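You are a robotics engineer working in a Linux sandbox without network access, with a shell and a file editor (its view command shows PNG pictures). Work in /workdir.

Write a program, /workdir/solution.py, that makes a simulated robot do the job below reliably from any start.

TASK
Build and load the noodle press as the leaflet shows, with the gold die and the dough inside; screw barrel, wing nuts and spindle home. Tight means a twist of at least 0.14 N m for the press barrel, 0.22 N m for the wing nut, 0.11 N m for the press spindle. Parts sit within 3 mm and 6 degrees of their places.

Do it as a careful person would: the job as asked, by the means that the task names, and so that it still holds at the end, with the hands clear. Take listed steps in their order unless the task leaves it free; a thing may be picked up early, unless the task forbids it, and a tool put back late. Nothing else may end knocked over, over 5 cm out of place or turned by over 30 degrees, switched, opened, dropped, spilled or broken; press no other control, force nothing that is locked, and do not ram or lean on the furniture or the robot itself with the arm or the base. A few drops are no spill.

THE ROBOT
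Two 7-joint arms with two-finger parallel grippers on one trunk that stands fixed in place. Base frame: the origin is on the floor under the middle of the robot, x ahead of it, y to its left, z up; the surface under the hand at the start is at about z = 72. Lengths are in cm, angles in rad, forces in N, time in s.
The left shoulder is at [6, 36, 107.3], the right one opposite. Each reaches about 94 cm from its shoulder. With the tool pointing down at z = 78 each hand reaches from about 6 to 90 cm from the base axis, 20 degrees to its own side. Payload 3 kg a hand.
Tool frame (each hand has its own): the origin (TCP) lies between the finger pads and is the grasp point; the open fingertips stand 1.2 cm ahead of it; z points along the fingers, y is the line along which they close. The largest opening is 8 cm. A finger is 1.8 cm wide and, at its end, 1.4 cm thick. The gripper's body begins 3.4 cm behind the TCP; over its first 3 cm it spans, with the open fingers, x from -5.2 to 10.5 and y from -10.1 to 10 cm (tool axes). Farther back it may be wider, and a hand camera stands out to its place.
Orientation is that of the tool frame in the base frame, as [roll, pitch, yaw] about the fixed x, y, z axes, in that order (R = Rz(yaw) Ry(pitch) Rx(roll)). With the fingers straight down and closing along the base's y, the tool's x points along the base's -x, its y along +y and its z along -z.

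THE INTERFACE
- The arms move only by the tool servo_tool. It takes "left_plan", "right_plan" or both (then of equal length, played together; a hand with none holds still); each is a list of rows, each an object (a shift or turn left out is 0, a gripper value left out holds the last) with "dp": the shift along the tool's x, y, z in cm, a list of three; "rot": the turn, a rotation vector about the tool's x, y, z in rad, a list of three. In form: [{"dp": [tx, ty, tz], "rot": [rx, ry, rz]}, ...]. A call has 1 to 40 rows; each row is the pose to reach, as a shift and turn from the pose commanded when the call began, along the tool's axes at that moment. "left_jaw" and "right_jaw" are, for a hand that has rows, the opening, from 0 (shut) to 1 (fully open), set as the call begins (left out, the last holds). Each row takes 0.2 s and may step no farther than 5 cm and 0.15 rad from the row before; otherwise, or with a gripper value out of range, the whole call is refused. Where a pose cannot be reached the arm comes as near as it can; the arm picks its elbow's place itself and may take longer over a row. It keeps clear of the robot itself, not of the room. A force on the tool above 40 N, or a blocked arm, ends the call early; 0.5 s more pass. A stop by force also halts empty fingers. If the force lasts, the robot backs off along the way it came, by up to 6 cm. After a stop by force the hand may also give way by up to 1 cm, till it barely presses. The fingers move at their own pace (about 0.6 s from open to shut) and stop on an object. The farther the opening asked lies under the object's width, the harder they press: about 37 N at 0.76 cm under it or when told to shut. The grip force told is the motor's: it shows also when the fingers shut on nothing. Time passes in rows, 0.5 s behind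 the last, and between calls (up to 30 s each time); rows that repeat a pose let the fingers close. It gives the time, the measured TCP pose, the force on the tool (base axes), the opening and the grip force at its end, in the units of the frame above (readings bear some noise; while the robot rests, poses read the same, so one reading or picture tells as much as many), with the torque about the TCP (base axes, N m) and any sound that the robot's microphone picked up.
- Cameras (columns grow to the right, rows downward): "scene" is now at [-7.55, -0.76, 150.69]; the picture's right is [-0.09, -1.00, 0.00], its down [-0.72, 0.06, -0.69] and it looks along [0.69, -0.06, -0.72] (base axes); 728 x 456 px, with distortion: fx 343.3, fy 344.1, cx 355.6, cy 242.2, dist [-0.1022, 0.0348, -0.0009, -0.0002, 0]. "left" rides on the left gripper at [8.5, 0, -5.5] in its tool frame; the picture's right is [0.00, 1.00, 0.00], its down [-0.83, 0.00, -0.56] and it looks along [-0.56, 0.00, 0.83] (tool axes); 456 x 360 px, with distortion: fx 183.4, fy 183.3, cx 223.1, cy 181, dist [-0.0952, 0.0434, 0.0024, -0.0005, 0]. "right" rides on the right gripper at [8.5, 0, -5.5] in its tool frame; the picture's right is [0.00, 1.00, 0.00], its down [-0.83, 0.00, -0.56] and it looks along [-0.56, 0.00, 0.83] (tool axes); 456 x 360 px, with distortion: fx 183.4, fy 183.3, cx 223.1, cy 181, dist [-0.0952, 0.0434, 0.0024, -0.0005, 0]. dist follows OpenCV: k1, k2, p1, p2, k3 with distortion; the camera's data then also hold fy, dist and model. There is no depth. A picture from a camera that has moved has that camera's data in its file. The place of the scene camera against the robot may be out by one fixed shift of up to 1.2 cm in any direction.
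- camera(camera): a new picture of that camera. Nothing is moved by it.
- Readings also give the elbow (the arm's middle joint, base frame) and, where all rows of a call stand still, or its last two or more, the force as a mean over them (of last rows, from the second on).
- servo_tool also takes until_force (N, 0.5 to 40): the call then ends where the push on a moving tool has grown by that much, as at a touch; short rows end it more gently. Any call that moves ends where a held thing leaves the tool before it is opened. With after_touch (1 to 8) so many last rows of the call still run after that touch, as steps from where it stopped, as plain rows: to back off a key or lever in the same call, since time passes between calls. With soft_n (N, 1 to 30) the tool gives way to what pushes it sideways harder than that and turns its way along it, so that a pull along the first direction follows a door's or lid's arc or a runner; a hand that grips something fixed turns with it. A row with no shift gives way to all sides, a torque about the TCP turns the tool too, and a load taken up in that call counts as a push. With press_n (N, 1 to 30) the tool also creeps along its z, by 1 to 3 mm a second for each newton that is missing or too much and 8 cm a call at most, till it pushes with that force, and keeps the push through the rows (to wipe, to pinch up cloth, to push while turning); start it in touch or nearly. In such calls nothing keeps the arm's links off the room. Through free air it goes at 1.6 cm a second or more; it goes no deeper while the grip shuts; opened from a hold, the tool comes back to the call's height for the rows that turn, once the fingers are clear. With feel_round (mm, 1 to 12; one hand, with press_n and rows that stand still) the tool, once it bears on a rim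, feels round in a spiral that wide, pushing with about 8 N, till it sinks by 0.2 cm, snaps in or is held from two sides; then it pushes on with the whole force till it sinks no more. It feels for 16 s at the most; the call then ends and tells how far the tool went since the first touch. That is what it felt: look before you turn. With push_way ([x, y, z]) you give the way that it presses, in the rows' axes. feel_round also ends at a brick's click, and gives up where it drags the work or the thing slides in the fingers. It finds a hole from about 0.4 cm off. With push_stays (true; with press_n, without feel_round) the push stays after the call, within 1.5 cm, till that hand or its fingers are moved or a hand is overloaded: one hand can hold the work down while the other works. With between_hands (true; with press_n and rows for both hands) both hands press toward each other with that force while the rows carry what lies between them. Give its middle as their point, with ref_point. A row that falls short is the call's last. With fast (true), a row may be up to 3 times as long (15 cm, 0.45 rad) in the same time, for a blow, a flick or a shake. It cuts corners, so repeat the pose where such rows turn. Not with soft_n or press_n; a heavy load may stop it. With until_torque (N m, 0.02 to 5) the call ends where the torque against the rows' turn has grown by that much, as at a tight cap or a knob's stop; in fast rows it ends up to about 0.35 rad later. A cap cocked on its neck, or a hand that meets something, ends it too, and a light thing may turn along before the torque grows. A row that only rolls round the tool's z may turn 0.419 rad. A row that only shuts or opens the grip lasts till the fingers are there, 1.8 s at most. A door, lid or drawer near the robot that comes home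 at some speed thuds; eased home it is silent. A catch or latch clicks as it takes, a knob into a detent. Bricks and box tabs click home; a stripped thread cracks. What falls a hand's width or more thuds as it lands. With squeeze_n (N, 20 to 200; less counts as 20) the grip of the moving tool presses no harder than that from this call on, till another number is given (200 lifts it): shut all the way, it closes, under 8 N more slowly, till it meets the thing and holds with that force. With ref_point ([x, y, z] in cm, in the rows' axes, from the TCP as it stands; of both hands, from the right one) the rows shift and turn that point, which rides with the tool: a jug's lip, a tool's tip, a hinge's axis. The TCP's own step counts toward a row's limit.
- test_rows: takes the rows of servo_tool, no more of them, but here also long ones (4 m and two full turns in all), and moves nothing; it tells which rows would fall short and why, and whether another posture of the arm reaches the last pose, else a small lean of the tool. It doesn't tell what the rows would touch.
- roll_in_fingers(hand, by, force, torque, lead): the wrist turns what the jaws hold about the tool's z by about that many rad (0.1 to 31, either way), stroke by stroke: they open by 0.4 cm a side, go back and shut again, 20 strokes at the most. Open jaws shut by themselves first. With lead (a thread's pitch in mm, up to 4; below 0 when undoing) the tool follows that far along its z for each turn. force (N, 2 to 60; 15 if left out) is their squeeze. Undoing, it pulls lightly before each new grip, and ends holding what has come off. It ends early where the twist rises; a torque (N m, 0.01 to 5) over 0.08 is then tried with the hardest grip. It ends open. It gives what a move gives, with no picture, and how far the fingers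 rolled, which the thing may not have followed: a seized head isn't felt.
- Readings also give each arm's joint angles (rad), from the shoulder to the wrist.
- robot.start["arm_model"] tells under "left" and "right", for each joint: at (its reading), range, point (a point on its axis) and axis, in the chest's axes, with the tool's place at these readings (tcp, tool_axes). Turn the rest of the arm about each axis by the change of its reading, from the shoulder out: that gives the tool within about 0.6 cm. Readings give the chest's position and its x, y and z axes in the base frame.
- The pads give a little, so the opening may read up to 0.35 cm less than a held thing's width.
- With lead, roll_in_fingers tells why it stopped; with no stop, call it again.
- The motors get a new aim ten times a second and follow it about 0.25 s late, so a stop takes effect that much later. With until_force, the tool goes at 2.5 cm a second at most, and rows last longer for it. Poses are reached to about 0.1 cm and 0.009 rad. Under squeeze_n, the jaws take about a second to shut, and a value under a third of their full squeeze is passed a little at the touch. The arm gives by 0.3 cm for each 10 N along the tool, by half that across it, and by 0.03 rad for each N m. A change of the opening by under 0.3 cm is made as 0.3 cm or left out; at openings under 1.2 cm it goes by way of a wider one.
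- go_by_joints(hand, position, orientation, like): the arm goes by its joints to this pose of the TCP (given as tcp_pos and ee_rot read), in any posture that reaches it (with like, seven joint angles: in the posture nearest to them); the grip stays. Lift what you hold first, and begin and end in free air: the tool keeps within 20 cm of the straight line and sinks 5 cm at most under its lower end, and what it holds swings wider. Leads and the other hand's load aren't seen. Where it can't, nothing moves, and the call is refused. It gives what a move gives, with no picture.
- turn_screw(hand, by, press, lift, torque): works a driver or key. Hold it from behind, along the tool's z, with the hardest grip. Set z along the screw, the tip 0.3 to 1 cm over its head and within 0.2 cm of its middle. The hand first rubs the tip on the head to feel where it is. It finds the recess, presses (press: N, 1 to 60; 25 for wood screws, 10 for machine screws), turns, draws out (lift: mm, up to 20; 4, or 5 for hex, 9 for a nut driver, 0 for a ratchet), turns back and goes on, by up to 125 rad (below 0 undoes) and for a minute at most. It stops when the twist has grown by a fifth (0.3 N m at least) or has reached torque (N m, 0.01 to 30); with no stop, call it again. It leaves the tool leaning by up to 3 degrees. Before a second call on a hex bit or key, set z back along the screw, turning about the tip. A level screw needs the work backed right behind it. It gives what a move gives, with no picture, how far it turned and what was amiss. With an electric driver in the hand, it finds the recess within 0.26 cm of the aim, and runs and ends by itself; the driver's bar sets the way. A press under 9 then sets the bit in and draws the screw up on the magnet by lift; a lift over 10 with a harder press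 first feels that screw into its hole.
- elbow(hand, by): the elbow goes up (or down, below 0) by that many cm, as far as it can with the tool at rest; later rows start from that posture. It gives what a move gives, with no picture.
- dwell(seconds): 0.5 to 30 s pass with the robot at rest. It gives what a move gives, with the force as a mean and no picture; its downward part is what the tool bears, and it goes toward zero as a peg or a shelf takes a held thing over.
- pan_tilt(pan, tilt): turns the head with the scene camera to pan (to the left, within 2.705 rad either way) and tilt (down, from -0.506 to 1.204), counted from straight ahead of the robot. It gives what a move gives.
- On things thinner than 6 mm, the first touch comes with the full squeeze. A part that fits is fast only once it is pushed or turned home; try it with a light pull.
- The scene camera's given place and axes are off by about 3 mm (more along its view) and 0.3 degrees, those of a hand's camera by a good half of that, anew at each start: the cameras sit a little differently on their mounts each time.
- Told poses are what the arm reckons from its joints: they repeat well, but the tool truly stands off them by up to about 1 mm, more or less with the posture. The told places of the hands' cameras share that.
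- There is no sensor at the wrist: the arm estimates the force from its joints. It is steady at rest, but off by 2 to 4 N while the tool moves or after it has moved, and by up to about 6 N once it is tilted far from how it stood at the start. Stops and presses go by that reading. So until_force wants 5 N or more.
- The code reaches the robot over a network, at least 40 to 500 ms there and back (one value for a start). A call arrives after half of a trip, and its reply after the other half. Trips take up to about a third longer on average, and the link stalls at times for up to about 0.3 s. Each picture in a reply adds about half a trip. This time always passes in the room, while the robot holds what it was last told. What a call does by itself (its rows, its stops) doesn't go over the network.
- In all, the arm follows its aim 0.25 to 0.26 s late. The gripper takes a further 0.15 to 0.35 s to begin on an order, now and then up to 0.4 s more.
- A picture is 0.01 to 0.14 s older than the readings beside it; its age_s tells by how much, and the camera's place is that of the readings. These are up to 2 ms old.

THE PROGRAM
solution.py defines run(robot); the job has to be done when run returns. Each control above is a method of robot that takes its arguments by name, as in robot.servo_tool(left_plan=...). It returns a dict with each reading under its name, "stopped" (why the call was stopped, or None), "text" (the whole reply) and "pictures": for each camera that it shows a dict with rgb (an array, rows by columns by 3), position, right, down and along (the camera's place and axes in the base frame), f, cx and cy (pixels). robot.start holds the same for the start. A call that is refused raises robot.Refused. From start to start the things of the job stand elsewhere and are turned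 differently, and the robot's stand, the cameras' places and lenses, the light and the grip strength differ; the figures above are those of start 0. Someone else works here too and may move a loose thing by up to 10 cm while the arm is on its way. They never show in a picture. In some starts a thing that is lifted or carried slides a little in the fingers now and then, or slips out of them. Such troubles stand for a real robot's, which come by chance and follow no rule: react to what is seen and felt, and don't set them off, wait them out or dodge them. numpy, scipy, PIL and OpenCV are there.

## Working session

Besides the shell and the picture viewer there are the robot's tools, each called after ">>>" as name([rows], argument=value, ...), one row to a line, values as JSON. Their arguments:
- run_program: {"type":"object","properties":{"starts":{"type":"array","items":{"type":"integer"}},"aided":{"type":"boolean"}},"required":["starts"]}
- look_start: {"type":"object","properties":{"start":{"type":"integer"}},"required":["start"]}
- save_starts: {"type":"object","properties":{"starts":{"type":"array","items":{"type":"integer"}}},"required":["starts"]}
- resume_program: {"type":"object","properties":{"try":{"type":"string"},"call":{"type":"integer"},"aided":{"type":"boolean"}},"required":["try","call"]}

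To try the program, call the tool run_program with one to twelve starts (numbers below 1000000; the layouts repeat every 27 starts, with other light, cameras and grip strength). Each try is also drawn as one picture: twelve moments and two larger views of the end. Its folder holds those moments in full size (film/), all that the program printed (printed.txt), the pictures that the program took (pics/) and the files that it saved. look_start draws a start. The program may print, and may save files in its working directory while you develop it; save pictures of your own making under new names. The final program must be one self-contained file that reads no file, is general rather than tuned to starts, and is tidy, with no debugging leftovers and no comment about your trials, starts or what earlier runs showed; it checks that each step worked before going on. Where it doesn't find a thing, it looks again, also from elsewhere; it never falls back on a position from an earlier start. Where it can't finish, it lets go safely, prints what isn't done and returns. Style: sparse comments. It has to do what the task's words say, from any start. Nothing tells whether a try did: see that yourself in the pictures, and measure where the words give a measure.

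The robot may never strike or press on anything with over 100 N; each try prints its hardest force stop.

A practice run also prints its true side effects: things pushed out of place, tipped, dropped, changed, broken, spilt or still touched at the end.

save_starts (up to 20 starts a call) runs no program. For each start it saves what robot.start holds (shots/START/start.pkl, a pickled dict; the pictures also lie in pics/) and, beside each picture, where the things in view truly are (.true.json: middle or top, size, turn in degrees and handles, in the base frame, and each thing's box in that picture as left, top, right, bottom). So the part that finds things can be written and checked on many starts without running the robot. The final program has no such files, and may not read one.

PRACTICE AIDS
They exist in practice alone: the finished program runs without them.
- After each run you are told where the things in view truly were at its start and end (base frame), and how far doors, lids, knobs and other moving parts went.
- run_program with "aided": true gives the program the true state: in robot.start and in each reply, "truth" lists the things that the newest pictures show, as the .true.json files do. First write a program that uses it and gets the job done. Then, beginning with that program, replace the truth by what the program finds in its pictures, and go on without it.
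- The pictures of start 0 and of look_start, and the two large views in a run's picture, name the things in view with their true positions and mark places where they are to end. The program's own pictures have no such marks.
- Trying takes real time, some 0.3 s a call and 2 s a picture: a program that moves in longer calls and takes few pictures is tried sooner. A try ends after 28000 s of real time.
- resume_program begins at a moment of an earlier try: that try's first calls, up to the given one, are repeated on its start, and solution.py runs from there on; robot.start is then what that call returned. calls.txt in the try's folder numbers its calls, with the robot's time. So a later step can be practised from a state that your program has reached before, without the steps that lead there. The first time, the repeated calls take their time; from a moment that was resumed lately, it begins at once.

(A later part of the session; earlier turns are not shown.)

```bash
cd /workdir && cat src/60_hand.py src/70_cell.py
```

```text
# ---------------------------------------------------------------- moving one hand

def bearing(hand, T, roll):
    """A tool pose as place, lean and yaw, with the yaw counted so that the last joint stays in its range."""
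    lean = swing(-Z, T[:3, 2])
    expected = np.arctan2(T[1, 3] + 36 * SIDES[hand], T[0, 3] - 6) - SIDES[hand] * roll
    yaw = expected + wrap(heading(turn(-lean) @ T[:3, :3] @ DOWN) - expected)
    return np.r_[T[:3, 3], lean, yaw]


def row_count(a, b, step, angle=0.135):
    d = b - a
    turning = (norm(d[3:]) + 0.15 * min(norm(d[3:6]), abs(d[6]))) / (2.9 if norm(d[:6]) < 1e-9 else 1)
    return int(np.ceil(max(norm(d[:3]) / step, turning / angle) - 1e-9))


def leg(a, b, step, angle=0.135):
    rows = np.linspace(a, b, row_count(a, b, step, angle) + 1)[1:]
    return tool(rows[:, :3], rows[:, 6], rows[:, 3:6]) if len(rows) else np.zeros((0, 4, 4))


def routes(a, b, loaded):
    """Ways from a to b: up, across and down, the lowest first. A load may go round by the front or the side."""
    far = norm((a - b)[:2]) > 6
    low = max(min(a[2], b[2]), 0 if loaded else 82) if far else max(a[2], b[2])
    tops = [(np.r_[a[:2], max(a[2], h), a[3:]], np.r_[b[:2], max(b[2], h), b[3:]], h)
            for h in [low] + [h for h in (78, 80, 84, 88, 92, 95, 98, 101, 105) if h > low + 1]]
    lanes = [[(x, y) for y in ys] for x in (67, 62) for ys in ([a[1]], [b[1]], [a[1], b[1]])]
    lanes += [[(x, a[1] + dy) for x in xs] for dy in (-14, -7, 7, 14) for xs in ([a[0]], [a[0], 64]) if a[0] > 70 and b[2] < 85]
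    for lane, (start, end, height) in itertools.product([[]] + lanes * (loaded and bool(far)), tops):
        lengths = np.cumsum(norm(np.diff([a[:2], *lane, b[:2]], axis=0)))
        in_passing = np.hypot(lengths[-1], end[2] - start[2]) / 4.6 * 0.11 + 0.15
        extra = np.eye(7)[6] * (b - a - np.clip(b - a, -in_passing, in_passing))
        for first, last in [(start + extra, end), (start, end - extra)] * int(abs(extra[6]) > 0.3) + [(start, end)]:
            corners = [np.r_[xy, height, (first + (last - first) * s / lengths[-1])[3:]] for xy, s in zip(lane, lengths)]
            yield [a, start, first, *corners, last, end, b]
    for start, end, _ in tops:
        yield [a, start, np.r_[min(60, a[0], b[0]), (start + end)[1:3] / 2, 0, 0, 0, (a[6] + b[6]) / 2], end, b]


def hazard(way, world):
    """How bad it would be if the load fell on this way: from high up, among things or near the edge of the reach."""
    p = np.vstack([np.linspace(a[:3], b[:3], row_count(a, b, 4.6) + 1) for a, b in zip(way, way[1:]) if norm(b - a) > 0.01] + [way[0][:3]])
    below = np.c_[p[:, :2], np.tile([TABLE + 1, 3.5], (len(p), 1))]
    awkward = (clearance(below[:, None], [t for t in world if t.kind != 'board']) < 0) | (abs(p[:, 0] - 72) > 13)
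    return (p[:, 2] - TABLE + 3) @ (1 + 2 * awkward)


class Hand:
    def __init__(self, cell, name):
        self.cell, self.name, self.lens = cell, name, Lens()
        self.load = self.grasp = None
        self.parked = False

    def reading(self, key):
        return self.cell.reply[f'{self.name}_{key}']

    @property
    def T(self):
        return pose(self.reading('tcp_pos'), Rotation.from_euler('xyz', self.reading('ee_rot')).as_matrix())

    @property
    def p(self):
        return self.T[:3, 3]

    @property
    def opening(self):
        return self.reading('opening')

    @property
    def roll(self):
        return self.reading('joint angles')[6]

    @property
    def yaw(self):
        return bearing(self.name, self.T, self.roll)[6]

    @property
    def twist(self):
        """The torque against a clockwise turn."""
        return self.reading('ft_torque')[2]

    @property
    def held(self):
        return Thing(self.load.kind, self.T @ self.load.T)

    def look(self):
        picture = self.cell.robot.camera(camera=self.name)['pictures'][self.name]
        return View(picture, self.T, self.opening, self.lens)

    def feels_load(self):
        return self.opening > self.grasp.hold.width - 0.75 and (self.load.kind == 'dough' or self.reading('grasp_force') > 1)

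    def check_hold(self):
        if self.load and not self.feels_load():
            raise Trouble(f'the {self.load.kind} slipped in the fingers')

    def send(self, shifts, turns, jaw=None, **options):
        """Plays rows given in the tool's axes. Returns why the call stopped, if it did."""
        options[f'{self.name}_plan'] = [{'dp': list(map(float, d)), 'rot': list(map(float, w))} for d, w in zip(shifts, turns)]
        if jaw is not None:
            options[f'{self.name}_jaw'] = float(np.clip(jaw / 8, 0, 1))
        self.parked = False
        self.cell.reply = self.cell.robot.servo_tool(**options)
        return self.cell.reply['stopped']

    def play(self, poses, jaw=None, **options):
        """Goes through poses of the base frame."""
        while len(poses):
            rows = inv(self.T) @ poses[:40]
            turns = rotvec(rows)
            count = next((i for i in range(1, len(rows)) if norm(turns[i]) > 2.95), len(rows))
            stopped = self.send(rows[:count, :3, 3], turns[:count], jaw, **options)
            if stopped:
                return stopped
            poses, jaw = poses[count:], None
            if len(poses):
                poses = np.concatenate([self.between(poses[0], 4.6)[:-1], poses])
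        return None

    def between(self, goal, step, angle=0.135):
        start = self.T
        d, w = goal[:3, 3] - start[:3, 3], rotvec(goal @ inv(start))
        rolls_only = norm(d) < 0.3 and norm(across(w, start[:3, 2])) < 0.02 and norm(w) > 0.3
        count = int(np.ceil(max(norm(d) / step, norm(w) / (0.145 if rolls_only else angle), 1)))
        share = np.arange(1, count + 1)[:, None] / count
        return pose(start[:3, 3] + share * d, turn(share * w) @ start[:3, :3])

    def line(self, goal, step=3.0, jaw=None, **options):
        return self.play(self.between(goal, step), jaw, **options)

    def settle(self, goal, within=0.06):
        """Goes to a near pose and takes out what the joints' friction leaves."""
        for _ in range(3):
            if norm((self.p - goal[:3, 3])[:2]) < within and abs(self.p[2] - goal[2, 3]) < 0.15 \
                    and norm(rotvec(goal @ inv(self.T))) < within / 10:
                break
            self.line(goal, 1.5)

    def touch_down(self, goal, force=6.0, step=0.3):
        """Sinks toward the pose, slowly at the end; true if something was met on the way."""
        drag = np.clip(-self.reading('contact_force')[2], 0, 6)
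        poses = self.between(goal, step)
        if self.p[2] > goal[2, 3] + 1:
            poses = np.concatenate([self.between(shifted(goal, 0.6 * Z), step), shifted(goal, np.outer([0.4, 0.25, 0.12, 0], Z))])
        return 'force' in (self.play(poses, until_force=float(force + drag)) or '')

    def feel_round(self, width):
        """Feels for a hole under the load; true if the load sank or is held from two sides."""
        still = np.zeros((3, 3))
        return 'sank' in (self.send(still, still, press_n=6, feel_round=width, push_way=list(map(float, -self.T[2, :3]))) or '')

    def rise(self, height, jaw=None):
        self.line(shifted(self.T, height * Z), 2.5, jaw)

    def set_jaw(self, opening, **options):
        self.send(np.zeros((2, 3)), np.zeros((2, 3)), opening, **options)

    def wait(self):
        self.cell.reply = self.cell.robot.dwell(seconds=0.5)

    def gaps(self, poses, world):
        spare, balls = bulk(self.name, poses)
        extra = paired(FINGER, self.opening)
        if self.load:
            hull = carry(self.load.T, self.load.shape.hull)
            extra = np.vstack([extra, np.c_[hull, np.full(len(hull), 0.3)]])
        gap = room(balls, world)
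        return spare, gap, np.minimum(gap, room(placed(poses, extra), world))

    def route(self, goal, world):
        a, b = bearing(self.name, self.T, self.roll), bearing(self.name, goal, posture(self.name, goal)[1])
        ends = self.gaps(np.array([self.T, goal]), world)
        best, best_margin = None, -np.inf
        ways = routes(a, b, self.load is not None)
        for way in sorted(ways, key=lambda w: hazard(w, world)) if self.load else ways:
            parts = [leg(p, q, 1.4, 0.09) for p, q in zip(way, way[1:])]
            poses = np.concatenate([goal[None], *parts])
            spare, bulk_gap, gap = self.gaps(poses, world)
            crossing = slice(1 + len(parts[0]), len(poses) - len(parts[-1]))
            short_hop = norm(a[:3] - b[:3]) < 8 and norm((a - b)[:2]) < 2 and norm((a - b)[3:]) < 0.2
            wanted = min(1.3, ends[2].min() - 0.3) if short_hop else 1.3
            margin = min(gap[crossing].min(initial=9) - wanted, bulk_gap.min() - min(0.5, ends[1].min() - 0.3),
                         (spare.min() - min(0, ends[0].min())) / 2 + 0.5)
            if margin > best_margin:
                best, best_margin = way, margin
            if margin >= 0:
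                break
        if best_margin < -1.0:
            raise Trouble('no free way for the hand')
        steps = [2.5] + [4.0 if self.load else 4.6] * (len(best) - 3) + [3.0]
        legs = [rows for rows in map(leg, best, best[1:], steps) if len(rows)] or [goal[None]]
        if self.load:  # a repeated row keeps the arm from cutting the corner
            legs = [np.concatenate([rows, rows[-1:]]) for rows in legs[:-1]] + legs[-1:]
        return np.concatenate(legs)

    def go(self, goal, jaw=None):
        """Travels to the pose around everything that is known."""
        self.cell.make_way(self)
        for attempt in range(3):
            if attempt == 2 or self.is_wound_up():
                self.unwind()
            stopped = self.play(self.route(goal, self.cell.obstacles()), jaw)
            self.check_hold()
            if stopped and 'left the tool' not in stopped:
                raise Trouble(f'the arm was stopped: {stopped}')
            if norm(self.p - goal[:3, 3]) < 1 and norm(rotvec(goal @ inv(self.T))) < 0.06 and not self.is_wound_up():
                return self.lift_elbow()
        raise Trouble('the arm did not get there')

    def lift_elbow(self):
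        """Keeps the elbow at the top, where the model of the arm has it."""
        joints = self.reading('joint angles')
        if abs(np.sin(joints[1]) * np.sin(joints[2])) > 0.24:
            self.cell.reply = self.cell.robot.elbow(hand=self.name, by=30)
            note('elbow', self.name, joints[2], None, self.reading('joint angles')[2])

    def is_wound_up(self):
        joints = self.reading('joint angles')
        return abs(joints[2]) > 1.5 or abs(joints[4]) > 2.5

    def unwind(self):
        """Takes up the arm's usual posture, well away from the work."""
        note('unwind', self.name, 0, None, self.reading('joint angles'))
        self.draw_back(52, 36, 104)
        self.cell.reply = self.cell.robot.go_by_joints(
            hand=self.name, position=list(self.reading('tcp_pos')), orientation=list(self.reading('ee_rot')),
            like=[0, -0.2, 0, 2.4, 0, 1, float(posture(self.name, self.T)[1])])

    def draw_back(self, x, outward, z):
        side = SIDES[self.name]
        yaw = np.clip(side * self.yaw, -1.7, 2.9) * side
        self.play(self.route(tool([x, -outward * side, z], yaw), self.cell.obstacles()))

    def park(self):
        self.draw_back(38, 47, 101)
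        self.parked = True


# ---------------------------------------------------------------- keeping track of the work place

KIT = ('bridge', 'yoke', 'cup', 'piston', 'die', 'spindle', 'ribbon die', 'barrel', 'dough', 'nut', 'nut')
LEAST_SCORE = {**dict.fromkeys(('board', 'stand', *KIT), 0.5), 'die': 0.45, 'nut': 0.42, 'dough': 0.3, 'spindle': 0.3, 'ribbon die': 0.55}
CAMERA, CAMERA_SLOPE = np.array([8.5, 0, -5.5]), 0.594
LOOKOUTS = {'left': [(59, 20, 0.33), (69, 22, 0.42), (67, 7, 0.42), (59, 2, 0.33)],
            'right': [(59, -19, 0.33), (68, -17, 0.42), (69, -40, 0.42), (59, -42, 0.33)]}


def aimed(eye, yaw, slope):
    """The tool pose that puts the camera at eye, looking along yaw at this slope from the vertical."""
    R = turn(np.multiply.outer(yaw, Z)) @ turn(np.multiply.outer(CAMERA_SLOPE - slope, Y)) @ DOWN
    return pose(eye - R @ CAMERA, R)


def best_fit(thing, steps, views, world, slack, basis=np.eye(3)):
    """The best of the fits that start from where the thing is expected, and from these steps away."""
    starts = [Thing(thing.kind, moved(thing.T, np.kron(np.eye(2), basis) @ step)) for step in np.vstack([np.zeros(6), *steps])]
    fits = [fit(start, views, world, slack, basis=basis) for start in starts]
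    return max(fits, key=lambda f: f.share + 0.03 * (f is fits[0]))


def gone_by(thing, T):
    """How far the thing's corners are at most from where they would be at T."""
    return norm(carry(thing.T, thing.shape.corners) - carry(T, thing.shape.corners)).max()


def rating(thing, views, known):
    return match(thing, np.zeros((1, 3)), views, clue_maps(thing.kind, views, known))[0]


class Cell:
    def __init__(self, robot):
        self.robot, self.reply = robot, robot.start
        self.hands = {name: Hand(self, name) for name in SIDES}
        self.fixed, self.built, self.loose, self.mirages = [], [], [], []
        self.stand = self.home = None

    def obstacles(self, *without):
        return [t for t in (*self.fixed, self.stand, *self.built, *self.loose) if t and t not in without]

    def make_way(self, hand):
        for other in self.hands.values():
            if other is not hand and not other.parked:
                other.park()

    def known(self, kind):
        return next(t for t in self.obstacles() if t.kind == kind)

    def missing(self):
        kinds = list(KIT)
        for thing in self.built + self.loose:
            kinds.remove(thing.kind)
        return kinds

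    def overview(self):
        views = []
        for hand in sorted(self.hands.values(), key=lambda h: (h.parked, h.name)):
            taken = []
            for x, y, slope in LOOKOUTS[hand.name]:
                hand.go(aimed(np.array([x, y, 105]), 0, slope), 8)
                taken.append(hand.look())
            if not hand.lens.calibrated:
                calibrate(taken)
            views += taken
        return views

    def survey(self):
        """Looks over the whole table and brings the list of things up to date."""
        views = self.overview()
        self.find_furnishings(views)
        for part in list(self.loose):
            thing, score = self.locate(part, views, 2.5)
            note('again', part.kind, score, thing)
            if score < LEAST_SCORE[part.kind]:
                self.loose.remove(part)
            elif norm(thing.p - part.p) > 0.5:
                part.T = thing.T
        for kind in self.missing():
            thing, score = find(kind, views, self.obstacles() + [t for t in self.mirages if t.kind == kind])
            note('survey', kind, score, thing)
            if score >= LEAST_SCORE[kind]:
                self.loose.append(thing)
        for kind in self.missing():
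            self.search_closely(kind, views)

    def find_furnishings(self, views):
        board, score = find('board', views, [])
        note('board', 'board', score, board)
        if score >= LEAST_SCORE['board'] and not (self.fixed and gone_by(furnishings(board)[0], self.fixed[0].T) < 1):
            self.fixed[:3] = furnishings(board)
        if not self.fixed:
            raise Trouble('the board was not found')
        if self.stand:
            return self.follow_stand(views, slack=0.5, least_change=0.6)
        stand, score = find('stand', views, self.fixed)
        if score < LEAST_SCORE['stand']:
            raise Trouble('the stand was not found')
        self.fixed += find_leaflet(views, [*self.fixed, stand])
        self.stand, self.home = stand, stand.T.copy()

    def search_closely(self, kind, views):
        for spot in spots(kind, views, clue_maps(kind, views, self.obstacles()), None, 0):
            if self.search_near(kind, spot, 3):
                return

    def search_near(self, kind, spot, within):
        spot = np.r_[spot[:2], floor_height(spot[None], self.obstacles())[0] + 1.5]
        views = self.look_at(spot, 2)
        thing, score = find(kind, views, self.obstacles(), spot, within) if views else (None, 0)
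        note('closely', kind, score, thing)
        if score >= LEAST_SCORE[kind]:
            self.loose.append(thing)
        return score >= LEAST_SCORE[kind]

    def look_for(self, hand, part):
        """Finds a part that has got away: straight under where it was, near by, or anywhere."""
        views, known = [hand.look()], self.obstacles()
        over_barrel = self.built and self.built[-1].kind == 'barrel' and norm((part.p - self.stand.p)[:2]) < 4
        if part.kind == 'dough' and over_barrel and self.dough_is_in(self.look_at(self.built[-1].p + 3 * Z)):
            return self.loose.append(Thing('dough', seats('dough', self.stand)[0]))
        drops = np.arange(0, footing(part, known) + 0.5, 0.25)
        scores = match(part, -np.outer(drops, Z), views, clue_maps(part.kind, views, [])) if len(drops) else np.zeros(0)
        candidates = [find(part.kind, views, known, part.p, 4)]
        for drop in drops[np.argsort(-scores)[:2]]:
            thing = fit(Thing(part.kind, shifted(part.T, -drop * Z)), views, known, [0.3, 0.3, 0.3, 0.05, 0.05, 0.1]).thing
            if clearance(np.r_[thing.p, 1.0][None], [t for t in known if t.kind != 'board']) < 2 + 3 * (part.kind in BARS):
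                candidates.append((thing, rating(thing, views, []) - 0.1))
        thing, score = max(candidates, key=lambda c: c[1])
        note('lost', part.kind, score, thing, [c[1] for c in candidates])
        if score >= LEAST_SCORE[part.kind]:
            self.loose.append(thing)
        elif not self.search_near(part.kind, part.p, 12):
            self.survey()

    def look_at(self, point, count=1, hands=SIDES, earlier=()):
        """Views of a point from near by, each from another side."""
        yaw, slope, far = (a.ravel() for a in np.meshgrid(np.arange(24) * np.pi / 12, (0.2, 0.4, 0.6, 0.8), (15, 19, 24)))
        eyes = point - far[:, None] * (np.sin(slope)[:, None] * level(yaw) - np.cos(slope)[:, None] * Z)
        T, cost, views = aimed(eyes, yaw, slope), 0.6 * far + 5 * np.abs(slope - 0.5), []
        for thing in self.obstacles():
            local = carry(inv(thing.T), np.vstack([point, eyes]))
            cost += 10 * np.any([solid.hides(local[1:], local[0], 0.8) for solid in thing.shape.solids if solid.distance(local[:1]) > 0.8], 0)
        for _ in range(count):
            stale = sum(2 * (7 - norm(eyes - view.eye)).clip(0) for view in (*earlier, *views))
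            costs = {hand: cost + stale + 3 * strain(hand.name, T, 8.0, self.obstacles()) + 4 * hand.parked
                     + np.abs(posture(hand.name, T)[1] - hand.roll) for hand in map(self.hands.get, hands)}
            hand = min(costs, key=lambda h: costs[h].min())
            if np.isfinite(costs[hand].min()):
                hand.go(T[costs[hand].argmin()], 8)
                views.append(hand.look())
        return views

    def locate(self, part, views, within):
        known = self.obstacles(part)
        if part.p[2] < 78 and not (part.kind == 'spindle' and part.up[2] > 0.9):
            return find(part.kind, views, known, part.p, within + 3 * (part.kind in BARS))
        thing = best_fit(part, np.outer([-0.35, 0.35], np.eye(6)[5]), views, known, [0.3, 0.3, 0.3, 0.03, 0.03, 0.2]).thing
        return thing, rating(thing, views, [])

    def inspect(self, part, grasp):
        """Looks at the part on the way down to the grasp and corrects its pose. False if it is not where it was."""
        hand, least, views = self.hands[grasp.hand], LEAST_SCORE[part.kind], []
        for rise, opening in ((11, 8), (5, grasp.opening)):
            T = shifted(grasp.T, rise * Z)
            if unit(carry(T, CAMERA[None])[0] - part.p)[2] > 0.6 and np.isfinite(strain(hand.name, T[None], opening, self.obstacles(part))):
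                hand.go(T, opening)
                views.append(hand.look())
            else:
                views += self.look_at(part.p, 1, [hand.name], views)
            if len(views) == 1:
                thing, score = self.locate(part, views, 2.5)
                note('look', part.kind, score, thing)
                if score < 0.85 * least:
                    thing, score = self.locate(part, views, 12)
                    note('wide', part.kind, score, thing)
                if score >= least and norm(thing.p - part.p) > 1.5:
                    part.T = thing.T
                    return False
        return self.confirm(part, views, [hand.name])

    def confirm(self, part, views=(), hands=SIDES):
        """Corrects the part's pose from near views, with new ones in doubt. False if it is not where it was."""
        least = LEAST_SCORE[part.kind]
        thing, score = self.locate(part, views, 2.5) if views else (None, 0)
        note('both', part.kind, score, thing, *([rating(thing, [v], self.obstacles(part)) for v in views] if thing else []))
        if score < least + 0.05 or rating(thing, views[-1:], self.obstacles(part)) < 0.4 * least:
            thing, score = self.locate(part, [*views[-1:], *self.look_at(part.p, 2, hands, views)], 2.5)
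            note('doubt', part.kind, score, thing)
        if score < 0.85 * least:
            self.loose.remove(part)
            self.mirages.append(part)
            if not self.search_near(part.kind, part.p, 12):
                self.survey()
            return False
        part.T = thing.T
        return True

    def dough_is_in(self, views):
        """The empty bore mirrors the gold die; dough that is stuck in the mouth is bright."""
        barrel, shares = self.known('barrel'), []
        points = barrel.p + np.c_[ring(0.9, 12), np.full(12, 1.25)]
        for view in views:
            at_mouth = points + (view.eye - points) * 1.65 / (view.eye[2] - points[0, 2])
            uv = view.project(points[norm((at_mouth - barrel.p)[:, :2]) < 1.55])
            if len(uv):
                shares += list(lookup(view.likeness('die') + view.likeness('dough'), uv[None]).ravel())
        note('bore', 'dough', np.mean(shares), None, len(shares))
        return len(shares) > 2 and np.mean(shares) < 0.45

    def follow_stand(self, views, held=(), slack=0.25, least_change=0):
        """Corrects the pose of the stand, and with it that of the parts on it. False if it is not to be seen."""
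        stand = self.stand

        def refit(T, slack):
            world = [*self.fixed, *self.loose, *held, *(Thing(t.kind, T @ inv(stand.T) @ t.T) for t in self.built)]
            return fit(Thing('stand', T), views, world, [slack, slack, 0.06, 0, 0, slack / 10], (1.2 * slack, 0.6 * slack, 0.15, 0.06, 0.0))

        result = refit(stand.T, slack)
        enough = 0.6 * result.sight
        for reach in (1.2, 2.4):
            if result.share < 0.5 and result.sight > 60:
                steps = itertools.product((-reach, 0, reach), (-reach, 0, reach), [0], [0], [0], (-0.1, 0, 0.1))
                starts = [moved(result.thing.T, np.array(step)) for step in steps]
                found = find('stand', views, self.fixed, stand.p, 12)[0] if reach > 2 else None
                starts += [found.T @ spin(np.pi * (found.T[:3, 0] @ stand.T[:3, 0] < 0))] if found else []
                result = max([result] + [refit(T, 0.6) for T in starts], key=lambda f: f.share * min(f.sight, enough))
        note('stand', 'stand', result.share, result.thing, result.sight)
        if result.share < 0.42 and result.sight > 60:
            return False
        motion = shifted(result.thing.T, (stand.p - result.thing.p) * Z) @ inv(stand.T)
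        for thing in (stand, *self.built) if gone_by(result.thing, stand.T) > least_change else ():
            thing.T = motion @ thing.T
        return True

    def follow_load(self, hand, view):
        """Corrects how the part sits in the fingers. False if it is not to be seen there."""
        slides = [sign * step for sign in (-1, 1) for step in np.diag([0.6, 0, 0.6, 0, 0.15, 0])[[0, 2, 4]]]
        result = best_fit(hand.held, slides, [view], [], [0.25, 0.04, 0.1, 0.005, 0.03, 0.05], hand.T[:3, :3])
        note('held', hand.load.kind, result.share, result.thing, result.sight, (inv(hand.T) @ result.thing.T - hand.load.T)[:3, 3], rating(result.thing, [view], []))
        hand.load.T = inv(hand.T) @ result.thing.T
        return result.share + rating(result.thing, [view], []) > (0.4 if hand.load.kind == 'dough' else 0.65)
```

```bash
cd /workdir && cat src/75_handling.py
```

```text
# ---------------------------------------------------------------- taking and putting down

LIGHT_GRIP, FIRM_GRIP, FULL_GRIP = 20, 28, 200
AWKWARD = 16
DOUGH_WIDEST, LEAST_STEP = 2.95, 0.22
# Heights above the seat: where the part first meets it, under which the part counts as in, and how deep it is led.
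# feel: how wide to feel round where it catches, in mm
Descent = namedtuple('Descent', 'rim entered deepest feel')


def adapted(move, before, part):
    """The move for the part as it really lies, or None if it has to be planned again."""
    axis = 2 if part.kind in ROUND else slice(0, 3)
    choices = before @ spin(np.array([0, np.pi]))
    before = min(choices, key=lambda T: np.abs(T[:3, axis] - part.T[:3, axis]).max())
    if move.grasp.cost > 9 or np.abs(before[:3, axis] - part.T[:3, axis]).max() > 0.06 or norm(before[:3, 3] - part.p) > 0.5:
        return None
    change = rotvec(part.T @ inv(before)) * Z if part.kind not in ROUND else swing(before[:3, 2], part.T[:3, 2]) * Z
    return move._replace(grasp=move.grasp._replace(T=pose(part.p, turn(change)) @ pose(-before[:3, 3]) @ move.grasp.T))


def take(cell, part, plan, depth=0):
    """Plans a move, checks it from near by and lifts the part. Returns the move, or None if nothing was lifted."""
    move = plan(cell.obstacles(part))
    if clear_way(cell, part, plan, move, depth):
        return None
    for attempt in range(4):
        before, seen_from = part.T, move.grasp
        if not cell.inspect(part, seen_from):
            return None
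        move = adapted(move, before, part) or plan(cell.obstacles(part))
        if move is None:
            return None
        if attempt or move.grasp.hand == seen_from.hand:
            note('move', part.kind, move.cost, part, move.grasp.hand, move.grasp.hold, move.place is not None and move.place[:3, 3])
            grip(cell, part, move.grasp)
            return move


def pinch_dough(hand):
    """Closes till the fingers just bear on the dough. They overshoot a short step, so the opening asked never lies far
    under its width, which would dent it."""
    clear = DOUGH_WIDEST
    for attempt in range(12):
        hand.set_jaw(3.7 + 0.03 * (attempt % 4), squeeze_n=FULL_GRIP)
        hand.set_jaw(clear + 0.17 + 0.02 * (attempt % 3))
        if hand.opening - LEAST_STEP < clear - 0.07:
            continue
        hand.set_jaw(hand.opening - LEAST_STEP)
        forces = [hand.reading('grasp_force')]
        for _ in range(2):
            hand.wait()
            forces.append(hand.reading('grasp_force'))
        note('pinch', 'dough', clear, None, hand.opening, *forces)
        if np.mean(forces) > 0.55:
            return
        clear = min(clear, hand.opening + 0.07)
    raise Trouble('the fingers did not feel the dough')


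def grip(cell, part, grasp):
    hand = cell.hands[grasp.hand]
    part.tried_grasps.append(grasp.T)
    hand.go(shifted(grasp.T, 5 * Z), grasp.opening)
    for force in (6, 8, 10):
        touched = hand.touch_down(grasp.T, force, 0.45)
        if hand.p[2] < grasp.T[2, 3] + 0.4:
            break
    else:
        raise Trouble(f'the fingers did not get down beside the {part.kind}')
    if touched and tip_room(grasp.T, grasp.opening, grasp.hold.width, cell.obstacles()) < 0.3:
        hand.rise(0.1)
    if part.kind == 'dough':
        pinch_dough(hand)
    else:
        hand.set_jaw(0, squeeze_n=LIGHT_GRIP if part.kind == 'cup' else FULL_GRIP)
    note('grip', part.kind, hand.opening, None, hand.reading('grasp_force'), hand.p - grasp.T[:3, 3])
    if abs(hand.opening - grasp.hold.width) > 0.6:
        hand.set_jaw(max(grasp.opening, hand.opening + 0.5))
        raise Trouble(f'the fingers did not close on the {part.kind} as planned')
    in_hand = inv(hand.T) @ grasp.T @ grasp.in_hand
    in_hand[1, 3] = grasp.in_hand[1, 3]
    if part.p[2] > 80 and 'force' in (hand.line(shifted(hand.T, 0.6 * Z), 0.15, until_force=14) or ''):
        hand.set_jaw(grasp.opening)
        raise Trouble(f'the {part.kind} does not come off')
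    hand.load, hand.grasp = Thing(part.kind, in_hand), grasp
    cell.loose.remove(part)
    hand.line(shifted(hand.T, (4.5 if part.kind == 'dough' else 3) * Z), 1.5)
    hand.check_hold()
    if part.kind == 'dough' and not still_holds(cell, hand):
        raise Trouble('the dough slipped out of the fingers')


def still_holds(cell, hand):
    return hand.feels_load() and (hand.load.kind != 'dough' or cell.follow_load(hand, hand.look()))


def release(hand, opening):
    """Lets go, withdraws upward and returns the part as it was left."""
    part = hand.held
    hand.set_jaw(opening)
    hand.load = None
    hand.rise(5)
    return part


def put_down(cell, hand, place):
    kind, resting = hand.load.kind, place @ hand.grasp.in_hand
    if kind == 'spindle' and resting[2, 2] > 0.9:
        return stand_in_block(cell, hand, resting)
    place = shifted(place, max(0, resting[2, 3] - (place @ hand.load.T)[2, 3]) * Z * (kind == 'dough'))
    hand.go(shifted(place, 2 * Z))
    for force in (5.5, 7.5):
        hand.touch_down(shifted(place, (0 if kind == 'dough' else -0.3) * Z), force, 0.3)
        if hand.p[2] < place[2, 3] + 0.3:
            break
    part = laid_flat(release(hand, hand.grasp.opening), cell.obstacles())
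    part.T[2, 3] -= footing(part, cell.obstacles()) * (kind in BARS)
    cell.loose.append(part)
    return part


def upright_at(T, p):
    return pose(p, turn(swing(T[:3, 2], Z)) @ T[:3, :3])


def stand_in_block(cell, hand, resting):
    block = cell.known('block')
    for _ in range(3):
        hand.go(shifted(upright_at(resting, block.p + 3.3 * Z) @ inv(hand.load.T), 4.6 * Z))
        view = hand.look()
        cell.follow_load(hand, view)
        result = fit(block, [view], [*cell.obstacles(block), hand.held], [0.2, 0.2, 0.06, 0, 0, 0.01])
        note('block', 'block', result.share, result.thing, result.sight)
        block.T[:2, 3] = result.thing.p[:2]
        seat = upright_at(resting, block.p + 3.3 * Z)
        if lower(hand, seat, Descent(2.6, 1.6, 0.0, 7)):
            release(hand, hand.grasp.opening)
            cell.loose.append(Thing('spindle', seat))
            return cell.loose[-1]
    raise Trouble('the spindle did not go into its block')


def lower(hand, seat, descent):
    """Lowers the held part into its seat, feeling round where it catches. True if it went in."""
    goal = seat @ inv(hand.load.T)
    hand.settle(shifted(goal, (descent.rim + 0.4) * Z))
    for attempt in range(4):
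        hand.touch_down(shifted(goal, descent.deepest * Z), 6 + attempt, 0.2 if hand.p[2] - goal[2, 3] < 4 else 0.4)
        hand.check_hold()
        note('lower', hand.load.kind, hand.p[2] - goal[2, 3], hand.held, hand.reading('contact_force'))
        if hand.p[2] - goal[2, 3] < descent.entered:
            return True
        if descent.feel:
            found = hand.feel_round(descent.feel)
            hand.check_hold()
            note('felt', hand.load.kind, hand.p[2] - goal[2, 3], hand.held, hand.p - goal[:3, 3], hand.reading('contact_force'))
            if not found and attempt:
                break
            if found and hand.p[2] - goal[2, 3] < descent.entered + 0.25:
                return True
            goal[:2, 3] = hand.p[:2] if found else goal[:2, 3]
    return False


def bring(cell, kind, stud):
    """Gets a part into a hand, held so that it can be seated."""
    part, moves = None, 0
    for _ in range(9):
        targets = seats(kind, cell.stand, stud)
        if part not in cell.loose:
            part = nearest_loose(cell, kind, targets[0, :3, 3])
        hands = seating_hands(kind, targets, cell.obstacles(part))
        move = take(cell, part, lambda world: plan_step(part, world, hands, targets, leeway=10 * moves))
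        if move and move.place is None:
            return cell.hands[move.grasp.hand]
        if move:
            part, moves = put_down(cell, cell.hands[move.grasp.hand], move.place), moves + 1
    raise Trouble(f'the {kind} could not be taken the right way')


def nearest_loose(cell, kind, point):
    if not any(t.kind == kind for t in cell.loose):
        cell.mirages = []
        cell.survey()
    if not any(t.kind == kind for t in cell.loose):
        raise Trouble(f'the {kind} was not found')
    return min((t for t in cell.loose if t.kind == kind), key=lambda t: norm(t.p - point))


def ease(part, world):
    """The cost of the best grasp there is."""
    return min([g.cost for g in any_grasps(part, world)[:1]] + [99])


def move_aside(cell, part, keep_free=(), depth=0):
    """Puts the part down where it is easy to take once the press is built."""
    future = [*finished_press(cell.stand), *keep_free]
    hands = seating_hands(part.kind, seats(part.kind, cell.stand, np.sign((inv(cell.stand.T) @ part.T)[0, 3]) * POST
                                           * (part.kind == 'nut')), cell.fixed + [cell.stand])
    for _ in range(5):
        move = take(cell, part, lambda world: plan_step(part, world, hands, None, future), depth)
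        if move:
            put_down(cell, cell.hands[move.grasp.hand], move.place)
        if move or part not in cell.loose:
            return
    raise Trouble(f'the {part.kind} could not be moved aside')


def lies_on(upper, part):
    hull = carry(part.T, part.shape.hull)
    above = np.c_[hull[hull[:, 2] > part.p[2]] + 0.7 * Z, np.zeros((hull[:, 2] > part.p[2]).sum())]
    return upper.p[2] > part.p[2] and clearance(above[None], [upper])[0] < 0


def clear_way(cell, part, plan, move, depth):
    """Moves what hinders the plan for the part: another part, or the stand while it is bare. True if it did so."""
    others = [t for t in cell.loose if t is not part and t.kind != 'ribbon die'] if depth < 2 else []
    keep_free = [Thing('elbow room', pose(part.p))]
    for other in others:
        if lies_on(other, part):
            move_aside(cell, other, keep_free, depth + 1)
            return True
    if move and move.grasp.cost < AWKWARD + 6 * (part.kind == 'nut'):
        return False
    if not cell.built and depth < 2 and ease(part, [*cell.fixed, cell.stand]) >= AWKWARD and make_room(cell, part, depth):
        return True
    near = [t for t in others if not move or norm(t.p - part.p) < t.shape.radius + part.shape.radius + 8]
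    plans = [(plan(cell.obstacles(part, other)), other) for other in near]
    freed, other = min((p for p in plans if p[0]), key=lambda p: p[0].cost + 5 * (p[1].kind in BARS), default=(None, None))
    if freed and (not move or freed.grasp.cost < move.grasp.cost - 8):
        if freed.place is not None:
            resting = freed.place @ freed.grasp.in_hand
            keep_free += [Thing(part.kind, resting), Thing('elbow room', pose(resting[:3, 3]))]
        move_aside(cell, other, keep_free, depth + 1)
        return True
    if move:
        return False
    part.confirmed = not part.confirmed
    if part.confirmed:
        cell.confirm(part)
    elif not (part.kind in BARS and drag_nearer(cell, part)):
        raise Trouble(f'there is no way to take the {part.kind}')
    return True


def drag_nearer(cell, bar):
    plan = plan_drag(bar, cell.obstacles(bar))
    if plan is None:
        return False
    hand, path = cell.hands[plan[0]], plan[1]
    hand.go(shifted(path[0], 4 * Z), 0)
    thing, score = cell.locate(bar, [hand.look()], 2.5)
    note('drag', bar.kind, score, thing)
    if score >= LEAST_SCORE[bar.kind]:
        holes = [min(carry(t.T, np.array([[-POST, 0, 0.55], [POST, 0, 0.55]])), key=lambda p: norm(p - path[0, :3, 3])) for t in (bar, thing)]
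        path = shifted(path, holes[1] - holes[0])
        hand.settle(shifted(path[0], 2 * Z), 0.1)
        hand.touch_down(shifted(path[0], -0.7 * Z), 6, 0.2)
        note('hook', bar.kind, hand.p[2] - path[0, 2, 3], None, hand.reading('contact_force'))
        for step in np.diff(path[:, :3, 3], axis=0):
            hand.line(shifted(hand.T, step), 0.5, press_n=7, push_way=list(map(float, -hand.T[2, :3])))
            note('hooked', bar.kind, hand.p[2] - path[0, 2, 3], None, hand.p, hand.reading('contact_force'))
        hand.rise(5)
    cell.loose.remove(bar)
    if not cell.search_near(bar.kind, hand.p, 15):
        cell.survey()
    return True


def make_room(cell, part=None, depth=0):
    """Slides the stand to a better place, or first moves a part that is in its way. True if it did either."""
    world = cell.obstacles()
    move = plan_shift(cell.stand, cell.home, world, part)
    beside = [t for t in cell.loose if t is not part and t.kind != 'ribbon die'
              and clearance(np.r_[t.p, t.shape.radius][None], [cell.stand]) < 3]
    for other in beside if depth < 2 and (move is None or move.cost > AWKWARD) else ():
        freed = plan_shift(cell.stand, cell.home, [t for t in world if t is not other], part)
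        if freed and freed.cost < (move.cost - 6 if move else np.inf):
            move_aside(cell, other, [Thing('stand', freed.place @ freed.grasp.in_hand)], depth + 1)
            return True
    if move:
        shift_stand(cell, move)
    return move is not None


def shift_stand(cell, move):
    hand = cell.hands[move.grasp.hand]
    hand.go(shifted(move.grasp.T, 6 * Z), move.grasp.opening)
    cell.follow_stand([hand.look()])
    start = cell.stand.T @ inv(move.grasp.in_hand)
    hand.settle(shifted(start, 5 * Z), 0.1)
    for force in (8, 10):
        hand.touch_down(start, force, 0.45)
        if hand.p[2] < start[2, 3] + 0.5:
            break
    else:
        raise Trouble('the fingers did not get down beside the post')
    hand.set_jaw(0, squeeze_n=FULL_GRIP)
    hand.line(shifted(start, 1.2 * Z), 0.4)
    hand.line(shifted(move.place, 1.2 * Z), 0.5)
    hand.line(shifted(hand.T, (start[2, 3] - hand.p[2]) * Z), 0.3)
    note('shift', 'stand', hand.opening, None, hand.reading('contact_force'), hand.p - move.place[:3, 3], move.place[:3, 3] - start[:3, 3])
    cell.stand.T = move.place @ move.grasp.in_hand
    hand.set_jaw(move.grasp.opening + 1)
    hand.rise(6)
    cell.follow_stand(cell.look_at(cell.stand.p + 6 * Z, 2, [hand.name]), slack=1.5)


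def prepare(cell):
    """Fetches the parts that the built press would shut in, and brings the stand into reach of the hands."""
    if not cell.stand:
        cell.survey()
    for _ in range(12):
        bare = [*cell.fixed, cell.stand]
        shut_in = next((t for t in cell.loose if t.kind != 'ribbon die'
                        and clearance(np.r_[t.p, t.shape.radius + 10][None], [cell.stand]) < 3
                        and ease(t, bare + finished_press(cell.stand) * (t.kind not in ('cup', 'bridge')))
                        > max(AWKWARD - 4, ease(t, cell.fixed) + 6)), None)
        if shut_in:
            move_aside(cell, shut_in)
        elif stand_strain(cell.stand) < 3 and displacement(cell.stand.T, cell.home) < 1.07 or not make_room(cell):
            return
```

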